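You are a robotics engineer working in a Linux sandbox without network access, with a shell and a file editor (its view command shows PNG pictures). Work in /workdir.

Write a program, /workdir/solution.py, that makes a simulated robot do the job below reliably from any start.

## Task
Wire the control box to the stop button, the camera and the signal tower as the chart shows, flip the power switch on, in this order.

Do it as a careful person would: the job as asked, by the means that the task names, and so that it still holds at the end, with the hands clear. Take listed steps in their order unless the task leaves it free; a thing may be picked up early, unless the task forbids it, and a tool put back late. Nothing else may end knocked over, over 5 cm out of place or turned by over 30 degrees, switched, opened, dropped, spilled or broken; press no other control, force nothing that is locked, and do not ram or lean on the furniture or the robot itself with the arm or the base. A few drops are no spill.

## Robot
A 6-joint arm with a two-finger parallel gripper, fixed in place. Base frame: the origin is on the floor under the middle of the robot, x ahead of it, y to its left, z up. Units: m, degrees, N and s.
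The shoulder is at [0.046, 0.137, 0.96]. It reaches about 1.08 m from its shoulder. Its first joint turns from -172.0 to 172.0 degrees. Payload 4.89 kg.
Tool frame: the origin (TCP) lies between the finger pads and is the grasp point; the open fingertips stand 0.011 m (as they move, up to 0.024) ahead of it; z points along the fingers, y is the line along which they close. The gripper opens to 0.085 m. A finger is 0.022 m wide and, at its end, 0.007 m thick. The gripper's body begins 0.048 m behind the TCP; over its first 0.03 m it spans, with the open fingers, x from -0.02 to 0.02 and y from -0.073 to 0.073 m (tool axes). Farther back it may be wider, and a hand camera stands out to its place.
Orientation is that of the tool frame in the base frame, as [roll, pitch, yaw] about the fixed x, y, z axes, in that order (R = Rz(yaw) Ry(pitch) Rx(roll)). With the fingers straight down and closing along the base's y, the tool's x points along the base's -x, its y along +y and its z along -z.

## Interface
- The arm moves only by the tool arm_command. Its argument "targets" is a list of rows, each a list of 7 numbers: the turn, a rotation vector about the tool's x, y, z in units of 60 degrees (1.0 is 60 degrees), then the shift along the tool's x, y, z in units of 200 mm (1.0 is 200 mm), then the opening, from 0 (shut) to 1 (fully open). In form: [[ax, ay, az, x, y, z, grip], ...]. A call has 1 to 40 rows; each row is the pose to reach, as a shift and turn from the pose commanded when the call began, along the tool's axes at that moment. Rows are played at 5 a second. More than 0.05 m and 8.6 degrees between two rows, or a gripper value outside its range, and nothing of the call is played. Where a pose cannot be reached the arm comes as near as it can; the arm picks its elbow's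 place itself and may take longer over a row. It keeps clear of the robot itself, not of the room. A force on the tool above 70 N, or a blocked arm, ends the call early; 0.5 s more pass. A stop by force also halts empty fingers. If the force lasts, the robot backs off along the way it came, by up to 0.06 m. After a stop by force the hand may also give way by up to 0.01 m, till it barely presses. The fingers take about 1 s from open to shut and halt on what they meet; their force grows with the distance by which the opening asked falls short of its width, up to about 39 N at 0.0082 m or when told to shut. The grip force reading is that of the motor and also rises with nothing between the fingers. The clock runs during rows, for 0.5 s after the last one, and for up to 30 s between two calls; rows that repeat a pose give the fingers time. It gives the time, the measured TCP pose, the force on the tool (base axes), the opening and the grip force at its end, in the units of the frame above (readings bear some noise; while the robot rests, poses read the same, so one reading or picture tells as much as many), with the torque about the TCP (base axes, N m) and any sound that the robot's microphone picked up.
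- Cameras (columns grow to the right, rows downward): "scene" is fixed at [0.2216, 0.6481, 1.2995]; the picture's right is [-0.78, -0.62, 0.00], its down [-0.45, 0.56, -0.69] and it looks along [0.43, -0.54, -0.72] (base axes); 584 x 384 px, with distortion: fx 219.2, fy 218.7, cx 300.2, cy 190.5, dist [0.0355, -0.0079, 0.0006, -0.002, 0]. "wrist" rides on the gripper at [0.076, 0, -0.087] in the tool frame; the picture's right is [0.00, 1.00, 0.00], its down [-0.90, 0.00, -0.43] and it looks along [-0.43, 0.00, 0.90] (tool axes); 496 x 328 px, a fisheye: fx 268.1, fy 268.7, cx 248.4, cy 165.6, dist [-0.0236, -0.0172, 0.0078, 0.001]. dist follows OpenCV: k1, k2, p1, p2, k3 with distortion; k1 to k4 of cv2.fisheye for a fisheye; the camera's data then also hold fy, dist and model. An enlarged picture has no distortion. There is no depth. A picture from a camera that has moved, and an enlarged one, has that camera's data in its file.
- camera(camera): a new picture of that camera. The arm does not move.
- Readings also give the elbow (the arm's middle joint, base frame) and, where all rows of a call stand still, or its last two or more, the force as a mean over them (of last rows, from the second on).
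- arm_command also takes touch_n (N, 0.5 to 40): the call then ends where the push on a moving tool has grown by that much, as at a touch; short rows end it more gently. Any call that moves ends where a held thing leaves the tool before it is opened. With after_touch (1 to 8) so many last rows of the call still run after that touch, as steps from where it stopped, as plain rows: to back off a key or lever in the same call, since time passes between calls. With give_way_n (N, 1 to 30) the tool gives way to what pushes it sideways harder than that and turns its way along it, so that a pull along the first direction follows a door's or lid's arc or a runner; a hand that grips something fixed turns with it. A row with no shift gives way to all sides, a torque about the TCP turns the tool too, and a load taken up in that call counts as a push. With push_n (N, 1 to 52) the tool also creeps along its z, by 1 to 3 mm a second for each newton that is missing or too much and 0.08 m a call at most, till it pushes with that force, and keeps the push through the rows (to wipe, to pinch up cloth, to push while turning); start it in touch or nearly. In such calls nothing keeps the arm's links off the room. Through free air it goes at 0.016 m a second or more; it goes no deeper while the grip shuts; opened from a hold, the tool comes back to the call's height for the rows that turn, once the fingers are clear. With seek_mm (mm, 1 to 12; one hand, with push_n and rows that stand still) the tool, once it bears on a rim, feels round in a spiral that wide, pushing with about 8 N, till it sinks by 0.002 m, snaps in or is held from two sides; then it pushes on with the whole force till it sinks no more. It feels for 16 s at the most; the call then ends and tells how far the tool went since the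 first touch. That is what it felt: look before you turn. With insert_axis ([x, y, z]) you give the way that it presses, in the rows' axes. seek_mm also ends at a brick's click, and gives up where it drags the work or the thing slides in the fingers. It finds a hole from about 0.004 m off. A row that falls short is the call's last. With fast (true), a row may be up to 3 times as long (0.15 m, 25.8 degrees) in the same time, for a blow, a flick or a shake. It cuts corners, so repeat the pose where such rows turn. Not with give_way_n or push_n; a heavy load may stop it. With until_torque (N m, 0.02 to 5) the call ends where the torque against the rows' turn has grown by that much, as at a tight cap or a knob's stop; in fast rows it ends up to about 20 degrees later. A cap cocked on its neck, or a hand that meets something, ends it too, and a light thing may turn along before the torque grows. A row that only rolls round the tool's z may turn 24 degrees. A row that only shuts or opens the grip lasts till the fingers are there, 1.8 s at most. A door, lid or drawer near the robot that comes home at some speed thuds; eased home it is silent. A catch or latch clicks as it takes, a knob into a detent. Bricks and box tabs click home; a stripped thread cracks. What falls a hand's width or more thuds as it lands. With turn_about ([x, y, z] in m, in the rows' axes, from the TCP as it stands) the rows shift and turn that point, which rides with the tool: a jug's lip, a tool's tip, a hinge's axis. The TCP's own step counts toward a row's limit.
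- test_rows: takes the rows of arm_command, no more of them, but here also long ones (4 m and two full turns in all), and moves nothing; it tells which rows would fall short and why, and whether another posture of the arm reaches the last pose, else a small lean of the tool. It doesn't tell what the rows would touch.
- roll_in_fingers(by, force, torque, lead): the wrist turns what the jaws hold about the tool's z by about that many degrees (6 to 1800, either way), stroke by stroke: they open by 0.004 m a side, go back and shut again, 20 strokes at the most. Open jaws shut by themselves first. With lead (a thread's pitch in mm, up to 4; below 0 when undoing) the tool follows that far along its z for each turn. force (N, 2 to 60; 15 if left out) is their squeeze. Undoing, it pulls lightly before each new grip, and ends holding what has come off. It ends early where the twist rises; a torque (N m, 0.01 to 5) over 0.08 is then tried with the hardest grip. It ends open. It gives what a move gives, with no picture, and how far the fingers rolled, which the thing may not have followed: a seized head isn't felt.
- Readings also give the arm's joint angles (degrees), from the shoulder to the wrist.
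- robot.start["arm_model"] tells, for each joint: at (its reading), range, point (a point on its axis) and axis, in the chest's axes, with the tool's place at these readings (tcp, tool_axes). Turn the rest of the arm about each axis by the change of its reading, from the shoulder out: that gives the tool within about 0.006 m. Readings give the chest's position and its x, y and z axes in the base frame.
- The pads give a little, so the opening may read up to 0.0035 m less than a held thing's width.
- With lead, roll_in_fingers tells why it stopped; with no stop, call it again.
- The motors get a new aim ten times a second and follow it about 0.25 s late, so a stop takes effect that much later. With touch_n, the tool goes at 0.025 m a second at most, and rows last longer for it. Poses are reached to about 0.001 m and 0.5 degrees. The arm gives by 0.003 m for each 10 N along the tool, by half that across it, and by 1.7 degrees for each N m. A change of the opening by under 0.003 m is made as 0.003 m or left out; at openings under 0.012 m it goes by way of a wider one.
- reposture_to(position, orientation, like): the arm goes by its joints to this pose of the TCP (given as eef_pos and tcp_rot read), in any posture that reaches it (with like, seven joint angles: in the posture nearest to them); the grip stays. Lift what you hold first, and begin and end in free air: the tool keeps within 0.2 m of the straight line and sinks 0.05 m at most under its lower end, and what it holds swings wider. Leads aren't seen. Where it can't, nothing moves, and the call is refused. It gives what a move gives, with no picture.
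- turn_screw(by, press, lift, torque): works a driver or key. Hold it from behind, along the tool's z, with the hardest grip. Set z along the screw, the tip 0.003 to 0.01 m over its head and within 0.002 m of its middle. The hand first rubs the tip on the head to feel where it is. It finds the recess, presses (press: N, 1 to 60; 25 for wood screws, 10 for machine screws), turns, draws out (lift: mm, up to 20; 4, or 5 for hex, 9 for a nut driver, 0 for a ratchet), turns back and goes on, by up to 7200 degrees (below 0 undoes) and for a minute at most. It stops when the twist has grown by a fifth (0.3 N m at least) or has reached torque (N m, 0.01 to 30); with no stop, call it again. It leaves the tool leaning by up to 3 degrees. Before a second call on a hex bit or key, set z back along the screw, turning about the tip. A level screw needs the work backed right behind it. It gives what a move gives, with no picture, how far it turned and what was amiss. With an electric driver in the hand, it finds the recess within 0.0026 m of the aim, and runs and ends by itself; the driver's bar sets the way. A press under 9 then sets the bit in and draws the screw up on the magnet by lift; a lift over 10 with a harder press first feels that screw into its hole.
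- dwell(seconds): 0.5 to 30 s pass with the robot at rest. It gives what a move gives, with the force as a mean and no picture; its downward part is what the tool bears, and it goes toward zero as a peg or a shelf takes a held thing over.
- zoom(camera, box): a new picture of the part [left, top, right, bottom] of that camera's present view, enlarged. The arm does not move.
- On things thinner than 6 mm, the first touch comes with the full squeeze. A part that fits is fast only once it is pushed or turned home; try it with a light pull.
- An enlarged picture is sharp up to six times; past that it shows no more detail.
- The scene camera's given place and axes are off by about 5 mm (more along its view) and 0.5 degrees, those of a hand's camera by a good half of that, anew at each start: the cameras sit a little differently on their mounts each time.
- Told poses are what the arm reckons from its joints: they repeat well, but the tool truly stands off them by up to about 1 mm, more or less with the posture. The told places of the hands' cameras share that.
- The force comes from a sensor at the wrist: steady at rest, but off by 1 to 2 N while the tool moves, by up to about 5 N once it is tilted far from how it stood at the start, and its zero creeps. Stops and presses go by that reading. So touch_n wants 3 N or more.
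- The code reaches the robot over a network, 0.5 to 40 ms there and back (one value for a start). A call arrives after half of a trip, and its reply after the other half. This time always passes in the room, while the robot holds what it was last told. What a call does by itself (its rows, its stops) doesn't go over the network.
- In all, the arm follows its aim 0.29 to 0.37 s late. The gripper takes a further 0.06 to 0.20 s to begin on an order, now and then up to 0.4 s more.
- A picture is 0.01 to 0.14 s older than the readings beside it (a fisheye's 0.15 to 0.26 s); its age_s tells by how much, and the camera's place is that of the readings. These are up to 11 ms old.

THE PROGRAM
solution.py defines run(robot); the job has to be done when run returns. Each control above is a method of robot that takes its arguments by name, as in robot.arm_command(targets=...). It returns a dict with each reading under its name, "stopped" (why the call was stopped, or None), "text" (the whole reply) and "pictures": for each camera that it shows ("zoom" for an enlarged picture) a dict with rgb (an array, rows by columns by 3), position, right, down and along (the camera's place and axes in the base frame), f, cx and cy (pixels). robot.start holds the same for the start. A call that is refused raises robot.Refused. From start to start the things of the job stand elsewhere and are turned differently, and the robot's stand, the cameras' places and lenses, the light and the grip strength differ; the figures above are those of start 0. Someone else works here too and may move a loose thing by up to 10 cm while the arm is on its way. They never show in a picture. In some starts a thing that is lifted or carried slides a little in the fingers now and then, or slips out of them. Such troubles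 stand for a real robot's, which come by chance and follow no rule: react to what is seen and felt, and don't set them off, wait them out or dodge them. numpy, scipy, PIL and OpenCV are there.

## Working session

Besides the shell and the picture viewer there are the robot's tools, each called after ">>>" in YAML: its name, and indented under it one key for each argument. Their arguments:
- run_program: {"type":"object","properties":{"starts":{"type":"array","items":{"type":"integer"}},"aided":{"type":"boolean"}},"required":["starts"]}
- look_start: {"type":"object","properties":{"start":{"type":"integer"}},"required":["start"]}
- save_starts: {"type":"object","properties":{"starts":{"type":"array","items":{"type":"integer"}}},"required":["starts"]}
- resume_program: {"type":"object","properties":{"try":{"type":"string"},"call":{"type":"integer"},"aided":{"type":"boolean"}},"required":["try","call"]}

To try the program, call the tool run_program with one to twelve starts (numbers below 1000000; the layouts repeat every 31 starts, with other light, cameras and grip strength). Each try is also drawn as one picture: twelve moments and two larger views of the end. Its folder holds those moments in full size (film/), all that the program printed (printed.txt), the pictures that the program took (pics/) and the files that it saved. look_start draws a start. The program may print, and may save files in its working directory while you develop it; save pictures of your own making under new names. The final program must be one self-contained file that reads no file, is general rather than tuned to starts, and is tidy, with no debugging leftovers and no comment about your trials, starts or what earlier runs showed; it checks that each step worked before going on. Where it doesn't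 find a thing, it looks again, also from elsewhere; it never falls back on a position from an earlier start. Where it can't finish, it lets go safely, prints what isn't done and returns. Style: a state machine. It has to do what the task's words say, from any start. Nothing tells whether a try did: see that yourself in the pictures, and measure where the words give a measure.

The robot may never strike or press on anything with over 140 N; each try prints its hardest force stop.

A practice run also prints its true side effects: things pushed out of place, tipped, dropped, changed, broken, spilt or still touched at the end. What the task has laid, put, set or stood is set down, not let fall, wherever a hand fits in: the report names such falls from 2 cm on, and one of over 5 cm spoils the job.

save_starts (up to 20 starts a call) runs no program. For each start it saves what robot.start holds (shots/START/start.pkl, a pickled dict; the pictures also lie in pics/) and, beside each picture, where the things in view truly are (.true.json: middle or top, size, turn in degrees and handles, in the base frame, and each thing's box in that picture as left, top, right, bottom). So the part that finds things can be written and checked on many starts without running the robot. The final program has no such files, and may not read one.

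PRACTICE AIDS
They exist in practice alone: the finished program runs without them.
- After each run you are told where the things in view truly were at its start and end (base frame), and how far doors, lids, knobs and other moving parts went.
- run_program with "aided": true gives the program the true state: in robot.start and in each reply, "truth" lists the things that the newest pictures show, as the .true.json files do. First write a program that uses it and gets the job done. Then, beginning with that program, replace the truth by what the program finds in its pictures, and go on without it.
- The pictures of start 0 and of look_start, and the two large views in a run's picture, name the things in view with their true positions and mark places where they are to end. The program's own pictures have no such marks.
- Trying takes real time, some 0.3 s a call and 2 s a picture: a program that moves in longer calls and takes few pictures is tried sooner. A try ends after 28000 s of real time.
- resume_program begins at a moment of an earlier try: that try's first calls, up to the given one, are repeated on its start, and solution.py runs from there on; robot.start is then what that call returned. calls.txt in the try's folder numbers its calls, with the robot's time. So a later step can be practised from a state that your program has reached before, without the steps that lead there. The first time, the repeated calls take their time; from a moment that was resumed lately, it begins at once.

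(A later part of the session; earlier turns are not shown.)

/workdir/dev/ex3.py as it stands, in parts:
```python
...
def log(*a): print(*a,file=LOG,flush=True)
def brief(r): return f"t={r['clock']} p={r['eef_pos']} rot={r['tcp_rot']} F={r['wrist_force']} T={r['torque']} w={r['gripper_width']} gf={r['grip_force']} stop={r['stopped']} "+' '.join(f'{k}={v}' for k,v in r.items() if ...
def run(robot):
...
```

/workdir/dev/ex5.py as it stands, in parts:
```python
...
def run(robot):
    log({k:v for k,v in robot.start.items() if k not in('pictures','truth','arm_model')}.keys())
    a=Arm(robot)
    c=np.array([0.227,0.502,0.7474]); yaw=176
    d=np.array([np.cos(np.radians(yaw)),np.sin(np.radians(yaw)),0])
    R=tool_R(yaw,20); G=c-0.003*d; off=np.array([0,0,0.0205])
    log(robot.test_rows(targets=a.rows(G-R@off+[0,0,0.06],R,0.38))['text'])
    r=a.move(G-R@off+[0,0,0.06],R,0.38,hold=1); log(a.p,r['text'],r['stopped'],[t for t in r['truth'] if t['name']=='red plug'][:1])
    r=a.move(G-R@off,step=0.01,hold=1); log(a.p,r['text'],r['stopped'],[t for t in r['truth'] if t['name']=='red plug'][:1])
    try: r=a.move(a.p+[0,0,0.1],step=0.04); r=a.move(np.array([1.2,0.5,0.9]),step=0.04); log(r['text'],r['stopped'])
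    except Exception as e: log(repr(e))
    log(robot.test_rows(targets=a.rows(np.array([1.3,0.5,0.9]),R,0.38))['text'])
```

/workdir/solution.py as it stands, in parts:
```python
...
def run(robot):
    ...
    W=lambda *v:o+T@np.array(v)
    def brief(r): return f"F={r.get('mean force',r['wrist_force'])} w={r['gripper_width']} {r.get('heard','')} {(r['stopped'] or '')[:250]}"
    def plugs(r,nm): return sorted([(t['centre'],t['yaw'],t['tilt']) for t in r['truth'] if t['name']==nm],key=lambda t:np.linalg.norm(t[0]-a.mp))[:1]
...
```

View /workdir/tmp/a.png

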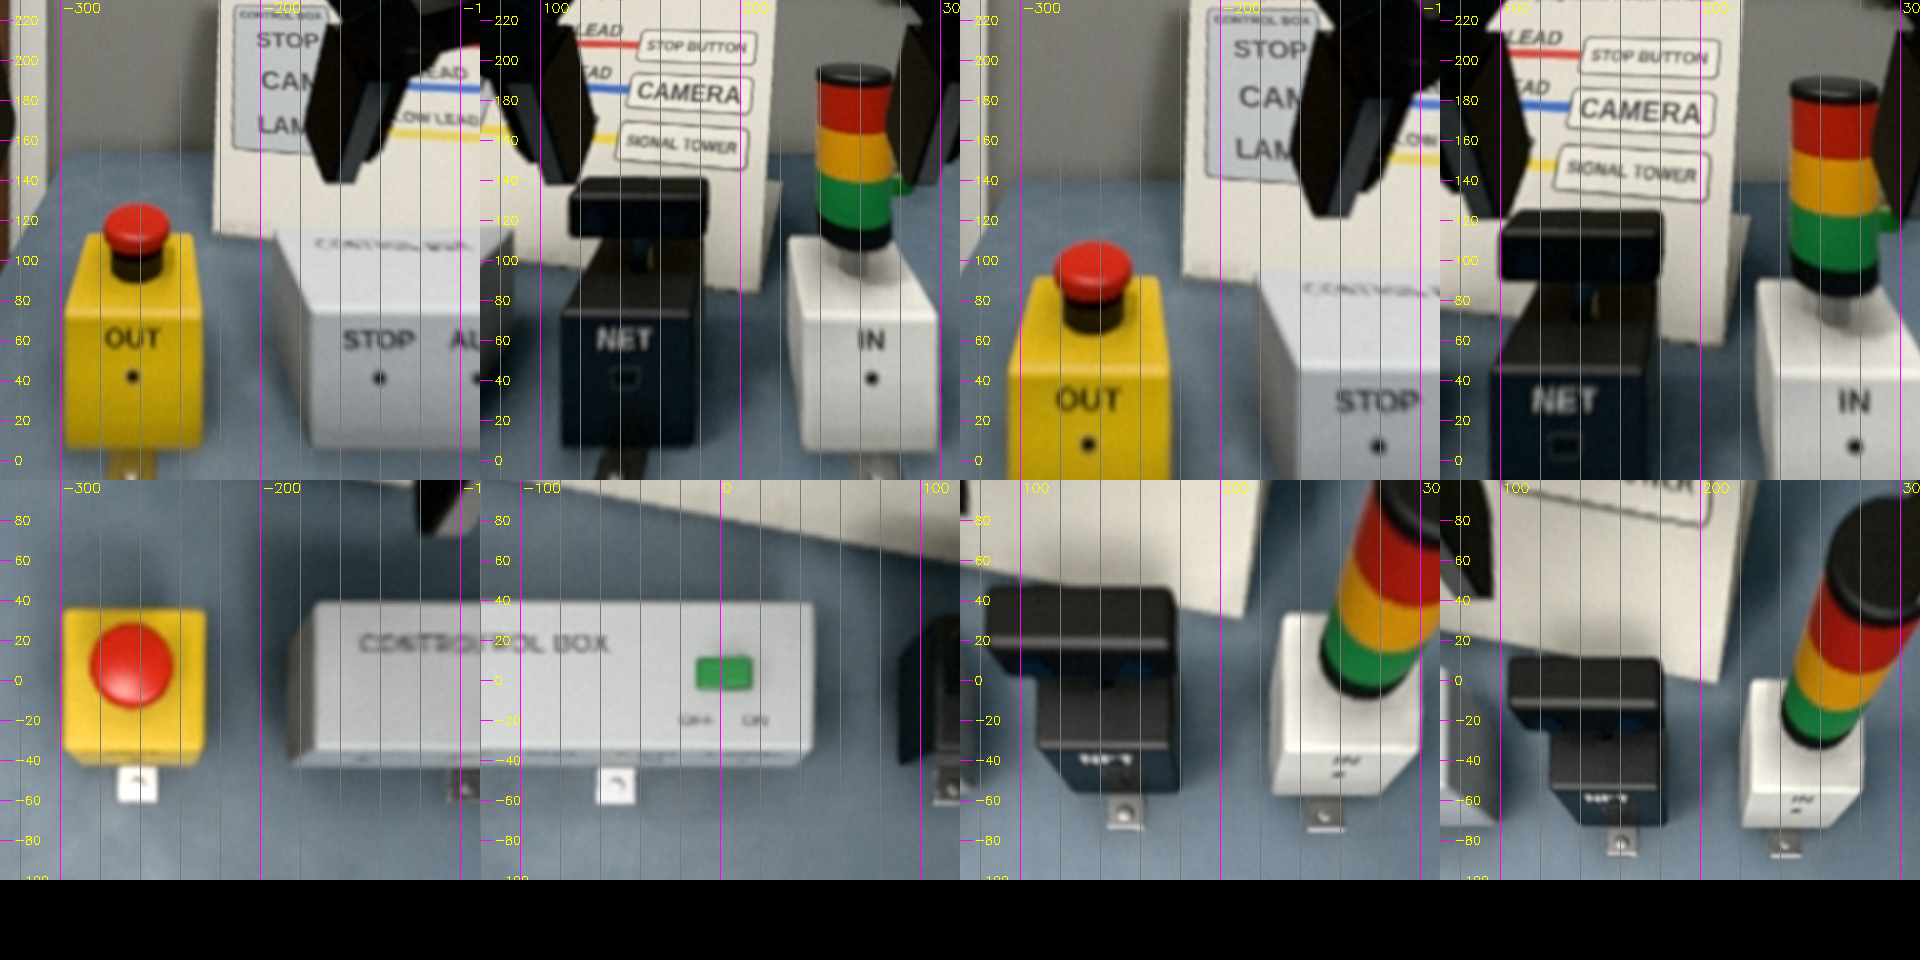

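```bash
cd /workdir
cat > dev/p1_base.py <<'E'
"""Wire the control box to the stop button, the camera and the signal tower, then switch it on.

The job is a state machine (class Job). Most places are given in the rig frame: its origin is on
the table, on the line of the devices' front faces, in front of the power switch; x runs along the
row of devices from the stop button to the tower, y points into the sockets and z up.
Lengths are in metres and angles in degrees.
"""
from collections import namedtuple
from dataclasses import dataclass, replace
from itertools import product

import cv2
import numpy as np
from scipy import ndimage
from scipy.optimize import least_squares
from scipy.spatial.transform import Rotation

X, Y, Z = np.eye(3)

# The chart: each lead with its two sockets, left to right, in the order of the job.
WIRING = {"red": ("OUT", "STOP"), "blue": ("CAM", "NET"), "yellow": ("LAMP", "IN")}

# The devices' build. The sockets are searched for around these places, and then measured.
SOCKET_X = {"OUT": -0.265, "STOP": -0.140, "AUX": -0.090, "CAM": -0.040, "LAMP": 0.010,
            "NET": 0.140, "IN": 0.265}
SOCKET_Z = 0.040
ROCKER = np.array([0.0, 0.037, 0.079])
DEVICES = np.array([
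    [[-0.300, 0.000, 0.0], [-0.230, 0.070, 0.072]],      # stop button
    [[-0.286, 0.014, 0.0], [-0.244, 0.056, 0.105]],      # its mushroom
    [[-0.175, 0.000, 0.0], [0.045, 0.075, 0.072]],       # control box
    [[-0.014, 0.028, 0.0], [0.014, 0.046, 0.083]],       # its rocker
    [[0.107, 0.000, 0.0], [0.173, 0.066, 0.072]],        # camera
    [[0.099, 0.018, 0.095], [0.181, 0.046, 0.123]],      # its head
    [[0.232, 0.000, 0.0], [0.298, 0.066, 0.072]],        # signal tower
    [[0.242, 0.010, 0.0], [0.288, 0.056, 0.187]],        # its lamps
])
TABS = np.array([[[x - 0.010, -0.020, 0.0], [x + 0.010, 0.0, 0.005]]
                 for x in (-0.265, -0.065, 0.140, 0.265)])


class Setback(Exception):
    """A step did not work out; the job goes on from a safe state."""


def unit(v):
    return v / np.linalg.norm(v, axis=-1, keepdims=True)


def wrap(angle):
    return (angle + 180.0) % 360.0 - 180.0


def level(heading):
    """The level unit vector with this heading."""
    return np.array([np.cos(np.radians(heading)), np.sin(np.radians(heading)), 0.0])


def heading_of(v):
    return float(np.degrees(np.arctan2(v[1], v[0])))


def turn(heading=0.0, pitch=0.0, roll=0.0):
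    """Axes of a thing whose x points along the heading, raised by pitch and rolled about itself."""
    return Rotation.from_euler("xyz", [roll, -pitch, heading], degrees=True).as_matrix()


def corners(box):
    return np.array(list(product(*np.transpose(box))))


@dataclass(frozen=True)
class Frame:
    """A level frame, given in the base frame."""
    origin: np.ndarray
    yaw: float

    @property
    def axes(self):
        return turn(self.yaw)

    def to_base(self, points):
        return np.asarray(points) @ self.axes.T + self.origin

    def from_base(self, points):
        return (np.asarray(points) - self.origin) @ self.axes


BASE = Frame(np.zeros(3), 0.0)


# ---------------------------------------------------------------------------------- pictures

class View:
    """A picture with its camera, placed in some frame."""

    def __init__(self, picture, frame=BASE, mount=np.zeros(6)):
        """mount: shift and rotation vector, in the camera's axes, that correct its told pose."""
        self.picture = picture
        self.rgb = np.ascontiguousarray(picture["rgb"])
        told = np.column_stack([picture["right"], picture["down"], picture["along"]])
        self.position = frame.from_base(picture["position"] + told @ mount[:3])
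        self.axes = frame.axes.T @ told @ Rotation.from_rotvec(mount[3:]).as_matrix()
        self.focal = np.array([picture["f"], picture.get("fy", picture["f"])])
        self.centre = np.array([picture["cx"], picture["cy"]])
        self.dist = np.asarray(picture.get("dist", np.zeros(5)), float)
        self.fisheye = picture.get("model") == "fisheye"

    def project(self, points):
        """Pixels of points (any shape that ends in 3); far outside for points behind the camera."""
        x, y, z = np.moveaxis((np.asarray(points) - self.position) @ self.axes, -1, 0)
        if self.fisheye:
            radius = np.maximum(np.hypot(x, y), 1e-9)
            angle = np.minimum(np.arctan2(radius, z), 1.5)
            scale = angle * np.polyval([*self.dist[3::-1], 1.0], angle ** 2) / radius
            u, v = x * scale, y * scale
        else:
            k1, k2, p1, p2, k3 = self.dist
            u, v = x / np.maximum(z, 1e-6), y / np.maximum(z, 1e-6)
            r2 = np.minimum(u * u + v * v, 4.0)
            scale = 1 + k1 * r2 + k2 * r2 ** 2 + k3 * r2 ** 3
            u, v = (u * scale + 2 * p1 * u * v + p2 * (r2 + 2 * u * u),
                    v * scale + 2 * p2 * u * v + p1 * (r2 + 2 * v * v))
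        return np.clip(np.stack([u, v], -1) * self.focal + self.centre, -1e4, 1e4)

    def rays(self, pixels):
        flat = ((np.asarray(pixels, float) - self.centre) / self.focal).reshape(1, -1, 2)
        undistort = cv2.fisheye.undistortPoints if self.fisheye else cv2.undistortPoints
        flat = undistort(flat, np.eye(3), self.dist).reshape(-1, 2)
        return unit(np.column_stack([flat, np.ones(len(flat))]) @ self.axes.T)

    def shows(self, points, margin=2):
        pixels = self.project(points)
        size = np.array(self.rgb.shape[1::-1])
        return np.all((pixels >= margin) & (pixels < size - 1 - margin), axis=-1)

    def sample(self, points, image=None):
        """The picture, or an image of its size, read at a grid (rows, columns, 3) of points."""
        pixels = self.project(points).astype(np.float32)
        image = self.rgb if image is None else image
        return cv2.remap(image.astype(np.float32), pixels[..., 0], pixels[..., 1], cv2.INTER_LINEAR)

    def shadow(self, solids, grow=0):
        """Mask of the pixels covered by convex solids, each given by its corners."""
        mask = np.zeros(self.rgb.shape[:2], np.uint8)
        for solid in solids:
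            middles = (solid[:, None] + solid[None]).reshape(-1, 3) / 2
            cv2.fillConvexPoly(mask, cv2.convexHull(np.int32(self.project(middles).round())), 1)
        return cv2.dilate(mask, np.ones((2 * grow + 1,) * 2, np.uint8)) > 0


def plane(origin, across, up, xs, ys):
    """A grid of points: one column for each of xs, one row for each of ys."""
    return origin + np.asarray(xs)[None, :, None] * across + np.asarray(ys)[:, None, None] * up


# ------------------------------------------------------------------------------ finding the rig

RIG_MARKS = [("red", (-0.265, 0.035, 0.097)), ("yellow", (-0.265, 0.030, 0.042)),
             ("green", (0.000, 0.037, 0.078)), ("green", (0.265, 0.033, 0.117)),
             ("yellow", (0.265, 0.033, 0.142)), ("red", (0.265, 0.033, 0.168))]
RIG_FACES = ([("yellow", (x, y, z)) for x in (-0.288, -0.242) for y, z in ((0.0, 0.03), (0.01, 0.07))]
             + [("pale", (x, 0.02, 0.07)) for x in (-0.16, -0.12, -0.08, -0.04, 0.03)]
             + [("dark", (x, 0.01, 0.05)) for x in (0.12, 0.14, 0.16)]
             + [("pale", (x, 0.005, 0.065)) for x in (0.242, 0.288)])


def paint_masks(rgb):
    """Where the picture shows each of the devices' paints."""
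    hue, saturation, value = np.moveaxis(cv2.cvtColor(rgb, cv2.COLOR_RGB2HSV).astype(int), -1, 0)
    bright = np.percentile(value, 97)
    vivid = (saturation > 125) & (value > 0.25 * bright)
    return {"red": vivid & ((hue < 8) | (hue > 172)),
            "yellow": vivid & (hue > 13) & (hue < 35),
            "green": (saturation > 80) & (value > 0.18 * bright) & (hue > 48) & (hue < 84),
            "pale": (saturation < 85) & (value > 0.5 * bright),
            "dark": value < 0.36 * bright}


def blob_centres(mask, most=40):
    _, _, stats, centres = cv2.connectedComponentsWithStats(mask.astype(np.uint8), connectivity=4)
    area, extent = stats[1:, 4], stats[1:, 2:4].max(axis=1)
    compact = np.flatnonzero((area >= 3) & (area > 0.2 * extent ** 2))
    return centres[1:][compact[np.argsort(-area[compact])][:most]]


def frames_through(view, ray_a, mark_a, ray_b, mark_b):
    """The level frames that put two marks on their two rays."""
    if max(ray_a[2], ray_b[2]) > -0.08:
        return
    slope_a, slope_b = ray_a / -ray_a[2], ray_b / -ray_b[2]
    spread, offset = (slope_b - slope_a)[:2], (slope_a * mark_a[2] - slope_b * mark_b[2])[:2]
    gap = (mark_b - mark_a)[:2]
    for height in np.roots([spread @ spread, 2 * spread @ offset, offset @ offset - gap @ gap]):
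        if np.isreal(height) and 0.2 < height.real < 1.2:
            yaw = heading_of(spread * height.real + offset) - heading_of(gap)
            place = view.position + slope_a * (height.real - mark_a[2])
            yield Frame(place - turn(yaw) @ mark_a, yaw)


def find_rig(picture):
    """The rig frame from the coloured parts of the devices, or None if they are not in view."""
    view = View(picture)
    masks = paint_masks(view.rgb)
    blobs = {paint: blob_centres(masks[paint]) for paint in ("red", "yellow", "green")}
    if not all(len(found) for found in blobs.values()):
        return None
    rays = {paint: view.rays(found) for paint, found in blobs.items()}
    near = {paint: ndimage.binary_dilation(mask) for paint, mask in masks.items()}
    probes = RIG_MARKS + RIG_FACES
    places = np.array([place for _, place in probes])

    def agreement(frame):
        points = frame.to_base(places)
        if not 0.4 < frame.origin[2] < 1.1 or np.linalg.norm(frame.origin[:2]) > 1.4:
            return 0.0
        hits = [shown and near[paint][v, u] for (paint, _), shown, (u, v)
                in zip(probes, view.shows(points), view.project(points).round().astype(int))]
        return (np.mean(hits[:len(RIG_MARKS)]) + np.mean(hits[len(RIG_MARKS):])) / 2

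    guesses = [frame for a, b in ((0, 3), (0, 2), (1, 3), (1, 5))
               for ray_a, ray_b in product(rays[probes[a][0]], rays[probes[b][0]])
               for frame in frames_through(view, ray_a, places[a], ray_b, places[b])]
    best = max(guesses, key=agreement, default=None)
    if best is None or agreement(best) < 0.72:
        return None

    def misses(state):
        pixels = view.project(Frame(state[:3], state[3]).to_base(places[:len(RIG_MARKS)]))
        nearest = [blobs[paint][np.argmin(np.linalg.norm(blobs[paint] - pixel, axis=1))]
                   for (paint, _), pixel in zip(RIG_MARKS, pixels)]
        return np.ravel(pixels - nearest)

    state = least_squares(misses, [*best.origin, best.yaw], loss="cauchy", f_scale=1.5,
                          x_scale=[0.01, 0.01, 0.01, 1.0]).x
    return Frame(state[:3], wrap(state[3]))
E
cat > dev/truths.py <<'E'
import json,pickle,numpy as np
def layout(i):
    t={}
    for c in('scene','wrist'):
        for th in json.load(open(f'/workdir/shots/{i%31}/pics/000_{c}.true.json'))['things']:
            t[(th['name'],tuple(th['centre']))]=th
    return list(t.values())
def rig(i):
    sw=[t for t in layout(i) if t['name']=='power switch']
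    if not sw: return None
    y=np.array(sw[0]['axis']);y/=np.linalg.norm(y)
    return np.array([*sw[0]['pivot'][:2],0.74])-0.037*y,np.degrees(np.arctan2(y[1],y[0]))-90
E
cat > tmp/t_rig.py <<'E'
import sys,pickle,time
sys.path.insert(0,'/workdir/dev')
from p1_base import *
import truths
for i in range(31):
    d=pickle.load(open(f'/workdir/shots/{i}/start.pkl','rb'));t=time.time()
    f=find_rig(d['pictures']['scene']);t=time.time()-t;w=find_rig(d['pictures']['wrist']);tr=truths.rig(i)
    s=f'{i} {t:.1f}s '
    for g in(f,w):
        s+=' | '+('None' if g is None else (f'{np.round((g.origin-tr[0])*1e3)} {wrap(g.yaw-tr[1]):.1f}' if tr else f'abs {np.round(g.origin,3)} {g.yaw:.1f}'))
    F=Frame(*tr) if tr else f
    if F: s+='  '+' '.join(f"{t['name'][0]}({p[0]:.0f},{p[1]:.0f})" for t in truths.layout(i) if 'plug' in t['name'] for p in [F.from_base(t['centre'])*1e3])
    print(s)
E
python3 tmp/t_rig.py
```

```text
0 0.1s  | [ 10.   1. -12.] 0.2 | None  r(-318,-93) r(34,-133) b(-157,-140) b(248,-83) y(-97,-220) y(368,-198)
1 0.0s  | [ 5.  3. -9.] -0.3 | None  r(-261,-76) r(94,-78) b(-215,-184) b(184,-93) y(-126,-218) y(339,-195)
2 0.0s  | [ 1. 17.  4.] 0.0 | None  r(-307,-72) r(49,-73) b(-236,-162) b(173,-170) y(-195,-220) y(255,-104)
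3 0.1s  | [ -6.   5. -15.] -0.7 | None  r(-189,-27) r(164,-69) b(-161,-124) b(244,-185) y(-136,-240) y(329,-254)
4 0.0s  | [  3. -10.  -4.] 0.4 | None  r(-213,-61) r(141,-46) b(-284,-81) b(118,-155) y(-65,-166) y(399,-206)
5 0.1s  | [  0. -12. -15.] -0.1 | None  r(-286,-66) r(66,-23) b(-179,-29) b(212,-145) y(-276,-168) y(170,-35)
6 0.0s  | None | None  r(-258,-100) r(96,-128) b(-199,-163) b(210,-161) y(-193,-253) y(272,-230)
7 0.0s  | abs [0.28  0.699 0.748] 1.8 | None  r(-261,-48) r(94,-64) b(-280,-101) b(127,-145) y(-50,-177) y(409,-250)
8 0.0s  | None | None  r(-273,-84) r(78,-138) b(-176,-157) b(232,-174) y(-230,-243) y(236,-258)
9 0.0s  | [5. 5. 7.] 2.6 | None  r(-277,-67) r(80,-82) b(-121,-48) b(268,-177) y(-285,-172) y(176,-111)
10 0.1s  | [ 5. -6.  5.] 0.7 | None  r(-219,-59) r(136,-82) b(-200,-123) b(207,-159) y(-115,-199) y(350,-190)
11 0.0s  | [ -1.   3. -11.] -0.3 | [-0.  3. -5.] -0.5  r(-307,-103) r(42,-37) b(-194,-153) b(212,-196) y(-283,-233) y(182,-242)
12 0.1s  | [-8.  3. -2.] 1.4 | [-2.  5. -6.] -0.2  r(-337,-58) r(18,-73) b(-188,-131) b(221,-143) y(-307,-258) y(154,-194)
13 0.1s  | [-6. -8.  8.] 1.4 | [  8.  -0. -12.] 2.6  r(-202,-115) r(153,-96) b(-242,-196) b(166,-183) y(-74,-218) y(389,-169)
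14 0.0s  | [  6.   4. -12.] 0.3 | None  r(-258,-114) r(88,-35) b(-150,-163) b(249,-74) y(-176,-208) y(287,-160)
15 0.0s  | [ 5. 12.  3.] -1.2 | None  r(-220,-74) r(136,-74) b(-146,-139) b(261,-185) y(-94,-184) y(351,-48)
16 0.0s  | [ 17. -22.  -5.] 1.1 | None  r(-208,-53) r(147,-74) b(-222,-148) b(186,-174) y(-206,-208) y(259,-228)
17 0.0s  | [-14.   0. -15.] 0.8 | None  r(-282,-116) r(58,-70) b(-212,-112) b(196,-106) y(-293,-188) y(173,-192)
18 0.0s  | [ 6. -7. -6.] -0.7 | [ 1. -2. -4.] -0.9  r(-265,-106) r(86,-57) b(-184,-60) b(223,-87) y(-272,-165) y(189,-231)
19 0.0s  | abs [0.506 0.638 0.735] 1.5 | None  r(-266,-172) r(61,-51) b(-255,-106) b(148,-130) y(-236,-53) y(224,-112)
20 0.0s  | abs [0.488 0.698 0.747] 2.5 | None  r(-150,-97) b(-268,-151) b(139,-106) y(-194,-202) y(271,-209)
21 0.0s  | [  6.   4. -14.] -0.5 | [  2.   9. -18.] 1.1  r(-208,-96) r(147,-85) b(-94,-154) b(310,-104) y(-316,-234) y(149,-213)
22 0.0s  | None | None  r(-286,-82) r(68,-50) b(-156,-197) b(252,-166) y(-282,-151) y(174,-57)
23 0.0s  | [ -4. -12.   4.] 0.6 | [ -2.  16. -22.] 0.8  r(-209,-77) r(146,-83) b(-209,-150) b(188,-193) y(-68,-231) y(390,-151)
24 0.0s  | [-31. -27.   7.] -1.0 | [  8.  -3. -11.] -2.3  r(54,-62) b(-60,-51) b(348,-22) y(-60,-117) y(405,-124)
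25 0.0s  | [-31.  -9.  21.] -0.9 | [ 0. -2. -2.] -0.7  r(-342,-22) r(12,-57) b(-83,-170) b(305,-37) y(-86,-230) y(373,-152)
26 0.0s  | [ -3. -17.  -7.] 1.1 | [-2.  8. -9.] 2.0  r(-193,-87) r(161,-63) b(-178,-167) b(229,-141) y(-95,-118) y(363,-189)
27 0.0s  | [  8.  -4. -12.] -0.2 | None  r(-133,-136) r(209,-48) b(-303,-70) b(95,-165) y(-264,-193) y(190,-94)
28 0.0s  | [ 4.  0. -7.] -0.2 | None  r(-325,-93) r(30,-71) b(-161,-187) b(236,-94) y(-147,-110) y(314,-164)
29 0.0s  | [ -0. -10.  -1.] -0.5 | [-6. -2.  0.] 1.1  r(-242,-101) r(111,-62) b(-208,-53) b(201,-42) y(-95,-181) y(370,-212)
30 0.0s  | [  5.   2. -25.] -0.3 | None  r(-210,-63) r(146,-52) b(-106,-158) b(302,-136) y(-158,-252) y(307,-263)
```

```bash
cd /workdir; cat > dev/p2_arm.py <<'E'


# ------------------------------------------------------------------------------------ the arm
# The hand's axes: x ahead (away from its camera), y the closing line, z back along the fingers.

TOOL_TO_HAND = np.diag([-1.0, 1.0, -1.0])
FULL_OPENING = 0.085
FINGER_REACH = 0.024
FINGER_HALF_WIDTH = 0.011
CAMERA_PLACE = np.array([-0.076, 0.0, 0.087])
CAMERA_LINE = unit(np.array([0.43, 0.0, -0.90]))


class OutOfReach(Setback):
    pass


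@dataclass(frozen=True)
class Pose:
    """The TCP's place and the hand's attitude: tilt swings the fingers ahead, lean to the left."""
    position: np.ndarray
    heading: float
    tilt: float = 0.0
    lean: float = 0.0

    @property
    def axes(self):
        return turn(self.heading, 0.0, self.lean) @ turn(0.0, self.tilt)

    @classmethod
    def from_axes(cls, position, axes):
        heading, lean, dip = Rotation.from_matrix(axes).as_euler("ZXY", degrees=True)
        return cls(position, heading, -dip, lean)

    @classmethod
    def putting(cls, hand_point, at, heading, tilt=0.0, lean=0.0):
        """The pose that brings a point given in the hand's axes to a place."""
        pose = cls(np.asarray(at, float), heading, tilt, lean)
        return pose.shifted(-pose.axes @ hand_point)

    @classmethod
    def looking(cls, at, distance, heading, tilt):
        return cls.putting(CAMERA_PLACE + distance * CAMERA_LINE, at, heading, tilt)

    def shifted(self, by):
        return replace(self, position=self.position + by)

    def raised_to(self, height):
        return self.shifted(Z * max(0.0, height - self.position[2]))

    def place(self, hand_points):
        return np.asarray(hand_points) @ self.axes.T + self.position

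    def towards(self, other, share):
        """The pose part of the way to another; headings are taken as they are, unwrapped."""
        return Pose(*(a + (b - a) * share for a, b in zip(vars(self).values(), vars(other).values())))


def finger_outline(opening, side):
    """Convex solids, in the hand's axes, that hold one finger and its links."""
    inner = opening / 2
    tip = -FINGER_REACH + 0.013 * (opening / FULL_OPENING) ** 2.5
    stations = [(0.011, inner, inner + 0.008, tip), (0.012, inner, inner + 0.016, tip + 0.020),
                (0.016, inner, inner + 0.020, tip + 0.036), (0.020, 0.0, inner + 0.033, tip + 0.050),
                (0.020, 0.0, 0.062 + 0.13 * opening, 0.070), (0.020, 0.0, 0.055, 0.095)]
    rings = [np.array([(x, side * y, z) for x in (-half, half) for y in (near, far)])
             for half, near, far, z in stations]
    return [np.vstack(pair) for pair in zip(rings, rings[1:])]


def hand_balls(opening):
    """Centres (hand's axes) and radii of balls that trace the hand and its camera."""
    edges = [solid[:4] + (solid[4:] - solid[:4]) * share for side in (-1, 1)
             for solid in finger_outline(opening, side) for share in (0.0, 0.33, 0.67)]
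    balls = [(*point, 0.0) for point in np.vstack(edges)]
    balls += [(0.0, 0.0, z, 0.040) for z in (0.112, 0.14, 0.17, 0.20)] + [(0.0, 0.0, 0.24, 0.055)]
    balls += [(-0.080, y, 0.096, 0.025) for y in (-0.01, 0.01)] + [(-0.055, 0.0, 0.125, 0.02)]
    balls = np.array(balls)
    return balls[:, :3], balls[:, 3]


def clearance(pose, opening, boxes):
    """The least gap between the hand and boxes that lie square to the frame."""
    centres, radii = hand_balls(opening)
    points = pose.place(centres)[:, None]
    outside = np.maximum(boxes[:, 0] - points, points - boxes[:, 1])
    gaps = np.linalg.norm(np.maximum(outside, 0), axis=2) + np.minimum(outside.max(axis=2), 0)
    return float((gaps - radii[:, None]).min())


class Arm:
    """Moves the hand through poses given in self.frame, and keeps track of what was commanded."""

    def __init__(self, robot):
        self.robot = robot
        self.frame = BASE
        self.reply = robot.start
        self.sounds = []
        self.opening = min(robot.start["gripper_width"], FULL_OPENING)
        self.commanded = self.reading()
        model = robot.start["arm_model"]
        points = np.array(model["point"]) + robot.start["chest position"]
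        sideways = np.array(model["axis"][1])

        def span(a, b):
            return np.linalg.norm(np.cross(points[a] - points[b], sideways))

        self.shoulder = np.array([*points[0, :2], points[1, 2]])
        self.upper_arm, self.forearm, self.wrist_link = span(3, 1), span(4, 3), span(5, 4)
        self.wrist_offset = (points[6] - points[0]) @ sideways
        self.wrist_to_tcp = points[5, 2] - robot.start["chest position"][2] - model["tcp"][2]

    def reading(self):
        axes = Rotation.from_euler("xyz", self.reply["tcp_rot"], degrees=True).as_matrix()
        return np.array(self.reply["eef_pos"]), axes @ TOOL_TO_HAND

    def in_frame(self, position, axes):
        return Pose.from_axes(self.frame.from_base(position), self.frame.axes.T @ axes)

    @property
    def pose(self):
        return self.in_frame(*self.commanded)

    @property
    def measured(self):
        return self.in_frame(*self.reading())

    @property
    def force(self):
        return np.array(self.reply.get("mean force", self.reply["wrist_force"])) @ self.frame.axes

    @property
    def width(self):
        return self.reply["gripper_width"]

    def posture(self, pose):
        """The first joint's angle, the last one's, and how much farther the arm could stretch."""
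        ahead, _, up = (self.frame.axes @ pose.axes).T
        wrist = self.frame.to_base(pose.position) + up * self.wrist_to_tcp - self.shoulder
        radius = max(np.hypot(*wrist[:2]), 0.2)
        swing = heading_of(wrist) - np.degrees(np.arcsin(self.wrist_offset / radius))
        sideways = level(swing + 90.0)
        outward = unit(np.cross(sideways, up))
        stretch = np.linalg.norm(wrist - self.wrist_link * outward - self.wrist_offset * sideways)
        roll = np.degrees(np.arctan2(np.cross(ahead, outward) @ up, ahead @ outward))
        spare = self.upper_arm + self.forearm - stretch
        return swing, roll, spare if stretch > 0.17 else 0.0

    def reaches(self, pose, spare=0.010):
        _, roll, left = self.posture(pose)
        return abs(roll) < 171.0 and left > spare

    def way(self, waypoints, step):
        """The poses of the rows through the waypoints; the hand turns as its last joint allows."""
        poses = [self.pose]
        for goal in waypoints:
            here = poses[-1]
            (swing_a, roll_a, _), (swing_b, roll_b, _) = self.posture(here), self.posture(goal)
            rough = here.heading + wrap(swing_b - swing_a) - (roll_b - roll_a)
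            goal = replace(goal, heading=rough + wrap(goal.heading - rough))
            angle = (np.hypot(goal.heading - here.heading, goal.tilt - here.tilt)
                     + abs(goal.lean - here.lean))
            length = np.linalg.norm(goal.position - here.position)
            count = int(max(1, np.ceil(length / step), np.ceil(angle / min(7.5, 500 * step))))
            poses += [here.towards(goal, (k + 1) / count) for k in range(count)]
        return poses[1:]

    def move(self, *waypoints, opening=None, step=0.04, rest=0, touch=None):
        """Goes through the waypoints, then rests for some rows. Tells whether a touch ended it."""
        if opening is not None:
            self.opening = float(np.clip(opening, 0.0, FULL_OPENING))
        poses = self.way(waypoints or [self.pose], step)
        poses += poses[-1:] * rest
        while poses:
            first = self.pose
            turned = np.cumsum(np.abs(wrap(np.diff([pose.heading for pose in [first] + poses]))))
            count = min(40, np.searchsorted(turned, 140.0))
            if self.play(poses[:count], touch):
                return True
            poses = poses[count:]
        return False

    def play(self, poses, touch):
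        """One call of arm_command."""
        start, start_axes = self.commanded
        tool = start_axes @ TOOL_TO_HAND
        goals = [(self.frame.to_base(pose.position), self.frame.axes @ pose.axes) for pose in poses]
        rows = [[*Rotation.from_matrix(tool.T @ axes @ TOOL_TO_HAND).as_rotvec(degrees=True) / 60.0,
                 *tool.T @ (position - start) / 0.2, self.opening / FULL_OPENING]
                for position, axes in goals]
        options = {"touch_n": touch} if touch else {}
        self.reply = self.robot.arm_command(targets=np.array(rows).tolist(), **options)
        self.sounds.append(str(self.reply.get("heard", "")))
        stop = self.reply["stopped"] or ""
        if "as much as was asked" in stop:
            self.commanded = self.nearest_on([self.commanded] + goals)
            return True
        if stop or "out of reach" in self.reply["text"]:
            self.commanded = self.reading()
            raise Setback(stop) if stop else OutOfReach("a pose was out of reach")
        self.commanded = goals[-1]
        return False

    def nearest_on(self, goals):
        """The pose on the line through the goals that is nearest to the measured one."""
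        position, axes = self.reading()
        best = (np.inf, position, axes)
        for (a, a_axes), (b, b_axes) in zip(goals, goals[1:]):
            share = np.clip((position - a) @ (b - a) / max((b - a) @ (b - a), 1e-12), 0.0, 1.0)
            between = a_axes @ Rotation.from_rotvec(
                Rotation.from_matrix(a_axes.T @ b_axes).as_rotvec() * share).as_matrix()
            miss = (np.linalg.norm(a + (b - a) * share - position)
                    + 0.05 * np.linalg.norm(between - axes))
            if miss < best[0]:
                best = (miss, a + (b - a) * share, between)
        return best[1:]

    def go(self, *waypoints, **options):
        """A move through free air that ends at rest, and is checked against the readings."""
        self.move(*waypoints, rest=2, **options)
        (aim, aim_axes), (position, axes) = self.commanded, self.reading()
        if np.linalg.norm(aim - position) > 0.0025 or np.linalg.norm(aim_axes - axes) > 0.025:
            goal = self.pose
            self.commanded = position, axes
            self.move(goal, rest=2, step=0.01)

    def set_opening(self, opening):
        self.move(opening=opening, rest=3)
E
cat > dev/p3_sockets.py <<'E'


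# ---------------------------------------------------------------------------------- sockets

FACE_GRAIN = 0.00025
Sighting = namedtuple("Sighting", "socket picture pixel")


def socket_pattern(socket, blur):
    """How a socket looks on its face: a dark hole, or on the black camera a bright rim."""
    x, z = np.meshgrid(*(np.arange(-n, n + 1) * FACE_GRAIN for n in (40, 30)))
    if socket in WIRING["blue"]:
        outside = np.maximum(abs(x) - 0.0062, abs(z) - 0.0043)
    else:
        outside = np.hypot(x, z) - 0.0032
    pattern = (outside > 0) & (outside < 0.0009) if socket == "NET" else outside > 0
    return cv2.GaussianBlur(pattern.astype(np.float32), (0, 0), blur / FACE_GRAIN)


def peak_of(scores):
    """The row, column (both finer than a cell) and height of the peak, or None at the border."""
    row, column = np.unravel_index(np.argmax(scores), scores.shape)
    if not (0 < row < scores.shape[0] - 1 and 0 < column < scores.shape[1] - 1):
        return None
    fine = [(c - a) / (2 * (2 * b - a - c) + 1e-12) for a, b, c
            in (scores[row - 1:row + 2, column], scores[row, column - 1:column + 2])]
    return row + fine[0], column + fine[1], scores[row, column]


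def sight_socket(view, socket, near, span):
    """Where on the face the view shows this socket, within span of a guess; else None."""
    ray = near - view.position
    if not view.shows(near, 12) or unit(ray)[1] < 0.45 or np.linalg.norm(ray) > 0.36:
        return None
    cells = int(span / FACE_GRAIN)
    grid = plane(near, X, Z, *(np.arange(-n - cells, n + cells + 1) * FACE_GRAIN for n in (40, 30)))
    blur = max(0.0003, 0.7 * np.linalg.norm(ray) / view.focal[0])
    face = cv2.GaussianBlur(view.sample(grid)[..., 1], (0, 0), 1.0)
    peak = peak_of(cv2.matchTemplate(face, socket_pattern(socket, blur), cv2.TM_CCOEFF_NORMED))
    if peak is None or peak[2] < (0.55 if socket == "NET" else 0.8):
        return None
    return near + ((peak[1] - cells) * X + (peak[0] - cells) * Z) * FACE_GRAIN


class Survey:
    """Fits the rig frame, the sockets and the hand camera's mount to pictures of the sockets."""

    def __init__(self, rough):
        self.rough = self.frame = rough
        self.mount = np.zeros(6)
        self.sockets = {name: np.array([x, 0.0, SOCKET_Z]) for name, x in SOCKET_X.items()}
        self.built = np.array(list(self.sockets.values()))
        self.pictures, self.sightings = [], []
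        self.table_height = None

    def view(self, picture):
        return View(picture, self.frame, self.mount)

    def sight(self, span):
        self.sightings = []
        for picture, (name, near) in product(self.pictures, self.sockets.items()):
            view = self.view(picture)
            place = sight_socket(view, name, near, span)
            if place is not None:
                self.sightings.append(Sighting(name, picture, view.project(place)))

    def add(self, picture):
        self.pictures.append(picture)
        for span in (0.016, 0.004):
            self.sight(span)
            self.fit()

    def fit(self):
        names = list(self.sockets)

        def misses(state):
            frame, mount, sockets = Frame(state[:3], state[3]), state[4:10], state[10:].reshape(-1, 3)
            views = {id(picture): View(picture, frame, mount) for picture in self.pictures}
            seen = [(views[id(s.picture)].project(sockets[names.index(s.socket)]) - s.pixel) / 0.4
                    for s in self.sightings]
            felt = 0.0 if self.table_height is None else (state[2] - self.table_height) / 0.0004
            return np.hstack([*seen, felt, (state[:3] - self.rough.origin) / 0.03,
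                              (state[3] - self.rough.yaw) / 3.0, mount[:3] / 0.003, mount[3:] / 0.005,
                              np.ravel((sockets - self.built) / [0.003, 0.0005, 0.0005])])

        start = np.hstack([self.frame.origin, self.frame.yaw, self.mount, *self.sockets.values()])
        scale = np.full(len(start), 0.001)
        scale[3] = 0.1
        state = least_squares(misses, start, x_scale=scale, loss="soft_l1", f_scale=2.0,
                              max_nfev=25).x
        self.frame, self.mount = Frame(state[:3], state[3]), state[4:10]
        self.sockets = dict(zip(names, state[10:].reshape(-1, 3)))

    def seldom_seen(self):
        counted = [sighting.socket for sighting in self.sightings]
        return [name for name in self.sockets if counted.count(name) < 2]
E
cat > dev/hook.py <<'E'


# ---- dev hook
import pickle as _pk, time as _tm, traceback as _tb
_LOG = open('log.txt', 'w')
def log(*a): print(*a, file=_LOG, flush=True)
class _Spy:
    def __init__(s, robot): s._r = robot; s.n = 0; s.last = robot.start; s.pics = []; s.start = robot.start; s.Refused = robot.Refused
    def __getattr__(s, name):
        f = getattr(s._r, name)
        def call(**kw):
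            r = f(**kw); s.n += 1
            if 'eef_pos' in r: s.last = r
            for cam, p in (r.get('pictures') or {}).items():
                s.pics.append({'n': s.n, 'cam': cam, 'pic': p, 'tcp': s.last['eef_pos'], 'rot': s.last['tcp_rot'], 'w': s.last['gripper_width'], 'truth': r.get('truth')})
            if name == 'arm_command':
                log(f"#{s.n} t={r['clock']} rows={len(kw['targets'])} p={r['eef_pos']} r={r['tcp_rot']} F={r.get('mean force', r['wrist_force'])} w={r['gripper_width']} j7={r['joint angles'][6]} el={r['joint angles'][3]} {r.get('heard', '')} {(r['stopped'] or '')[:110]} {[l[:120] for l in r['text'].splitlines() if 'reach' in l] or ''}")
            else: log(f"#{s.n} {name}")
            return r
        return call
_run = run
def run(robot):
    spy = _Spy(robot); t = _tm.time()
    try: _run(spy)
    finally:
        log('real', round(_tm.time() - t), 'pics', len(spy.pics))
        for p in spy.pics: p['pic'] = {**p['pic'], 'rgb': cv2.imencode('.png', np.ascontiguousarray(p['pic']['rgb']))[1]}
        _pk.dump(spy.pics, open('pics.pkl', 'wb'))
E
cat > dev/ex7.py <<'E'

def run(robot):
    arm=Arm(robot)
    shot=lambda:robot.camera(camera='wrist')['pictures']['wrist']
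    rig=find_rig(robot.start['pictures']['scene'])
    if rig is None:
        for az in (50,20,80,-10,-40):
            arm.go(Pose(level(az)*0.5+Z*1.15,az,15.0)); rig=find_rig(shot())
            if rig: break
    arm.frame=rig
    for x in (0.0,-0.05,-0.1):
        p=Pose.looking(np.array([x,0,0.06]),0.42,90,10)
        if arm.reaches(p): break
    arm.go(p.raised_to(arm.pose.position[2]),p); r2=find_rig(shot()); log('rig',rig,r2)
    sv=Survey(r2); arm.frame=r2
    for x,h,t,d in ((-0.07,90,40,0.25),(-0.2,120,40,0.22),(-0.2,90,20,0.23),(-0.15,55,30,0.23),(-0.04,90,20,0.23),(0.02,120,40,0.22),(0.14,90,25,0.24),(0.2,60,40,0.22),(0.24,90,40,0.22)):
        p=Pose.looking(np.array([x,0,0.04]),d,h,t)
        log(x,h,t,arm.posture(p),clearance(p,0.085,DEVICES))
        if not arm.reaches(p): continue
        arm.go(p); sv.add(shot()); arm.frame=sv.frame
        log('   ',len(sv.sightings),sv.frame,np.round(sv.mount*1e3,1))
    log('SOCK',{k:np.round(v*1e3,1).tolist() for k,v in sv.sockets.items()},sv.seldom_seen())
    for x in (0.2,0.0,-0.2):
        p=Pose.looking(np.array([x,-0.13,0.0]),0.33,90,-10)
        log(x,arm.posture(p))
        if arm.reaches(p): arm.go(p); shot()
    _pk.dump((sv.frame.origin,sv.frame.yaw,sv.mount),open('sv.pkl','wb'))
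E
cat dev/p1_base.py dev/p2_arm.py dev/p3_sockets.py dev/ex7.py dev/hook.py > solution.py; python3 - <<'E'
import sys,pickle
sys.path.insert(0,'/workdir')
exec(open('/workdir/solution.py').read().split('# ---- dev hook')[0])
class R: start=pickle.load(open('/workdir/shots/0/start.pkl','rb'))
a=Arm(R); print(a.shoulder,a.upper_arm,a.forearm,a.wrist_link,a.wrist_offset,a.wrist_to_tcp,a.pose,a.posture(a.pose))
for p,j in (((0.7748,0.5025,0.8292,90,30),(18.5,61.1,-68.9)),((0.2365,0.5012,0.8273,176,20),(48.5,111.6,-129.2)),((0.7323,0.5001,0.8825,176,20),(24.7,2.6,-152.8))):
    print(a.posture(Pose(np.array(p[:3]),*p[3:])),j)
E
```

```text
[ 6.000e-02 -1.000e-04  9.598e-01] 0.4250114679926973 0.3920384761727476 1.4649999999991059e-05 0.13399846 0.2420000000000001 Pose(position=array([0.6143, 0.1916, 1.0859]), heading=np.float64(-0.10000000000000078), tilt=np.float64(0.09999999999999999), lean=np.float64(1.2722218725854067e-14)) (np.float64(5.8751301786963435), np.float64(5.975121143894164), np.float64(0.13803991661004145))
(np.float64(18.576903315157374), np.float64(-68.7896863191389), np.float64(0.014045514510858448)) (18.5, 61.1, -68.9)
(np.float64(48.533493426475125), np.float64(-129.20014805868092), np.float64(0.2659612484565943)) (48.5, 111.6, -129.2)
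(np.float64(24.68444560335067), np.float64(-152.79071050754612), np.float64(-0.0878448068574802)) (24.7, 2.6, -152.8)
```

```bash
cd /workdir; python3 - <<'E'
p='/workdir/dev/p2_arm.py';s=open(p).read()
s=s.replace('''        points = np.array(model["point"]) + robot.start["chest position"]
        sideways = np.array(model["axis"][1])

        def span(a, b):
            return np.linalg.norm(np.cross(points[a] - points[b], sideways))

        self.shoulder = np.array([*points[0, :2], points[1, 2]])
        self.upper_arm, self.forearm, self.wrist_link = span(3, 1), span(4, 3), span(5, 4)
        self.wrist_offset = (points[6] - points[0]) @ sideways
        self.wrist_to_tcp = points[5, 2] - robot.start["chest position"][2] - model["tcp"][2]
''','''        points, axes = np.array(model["point"]), np.array(model["axis"])
        self.shoulder = np.array([*points[0, :2], points[1, 2]]) + robot.start["chest position"]
        self.arm_length = sum(np.linalg.norm(np.cross(points[a] - points[b], axes[1]))
                              for a, b in ((3, 1), (4, 3)))
        self.wrist_link = abs((points[6] - points[5]) @ axes[5])
        self.wrist_offset = (points[6] - points[0]) @ axes[1]
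        self.wrist_to_tcp = abs((model["tcp"] - points[5]) @ axes[6])
''').replace('''        spare = self.upper_arm + self.forearm - stretch
        return swing, roll, spare if stretch > 0.17 else 0.0''','''        return swing, roll, self.arm_length - stretch if stretch > 0.17 else 0.0''')
open(p,'w').write(s)
E
cat dev/p1_base.py dev/p2_arm.py dev/p3_sockets.py dev/ex7.py dev/hook.py > solution.py; python3 - <<'E'
import sys,pickle
exec(open('/workdir/solution.py').read().split('# ---- dev hook')[0])
class R: start=pickle.load(open('/workdir/shots/0/start.pkl','rb'))
a=Arm(R); print(a.shoulder,a.arm_length,a.wrist_link,a.wrist_offset,a.wrist_to_tcp)
for p,j in (((0.7748,0.5025,0.8292,90,30),(18.5,61.1,-68.9)),((0.2365,0.5012,0.8273,176,20),(48.5,111.6,-129.2)),((0.7323,0.5001,0.8825,176,20),(24.7,2.6,-152.8))):
    print(a.posture(Pose(np.array(p[:3]),*p[3:])),j)
E
```

```text
[ 6.000e-02 -1.000e-04  9.598e-01] 0.8170499441654449 0.09991851000000003 0.13399846 0.24210489999999998
(np.float64(18.57333859504278), np.float64(-68.79366783181165), np.float64(0.11357040711232191)) (18.5, 61.1, -68.9)
(np.float64(48.53048803143135), np.float64(-129.2031968734028), np.float64(0.3567091953519859)) (48.5, 111.6, -129.2)
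(np.float64(24.683339953652663), np.float64(-152.79177825317646), np.float64(-0.00036601577526540474)) (24.7, 2.6, -152.8)
```

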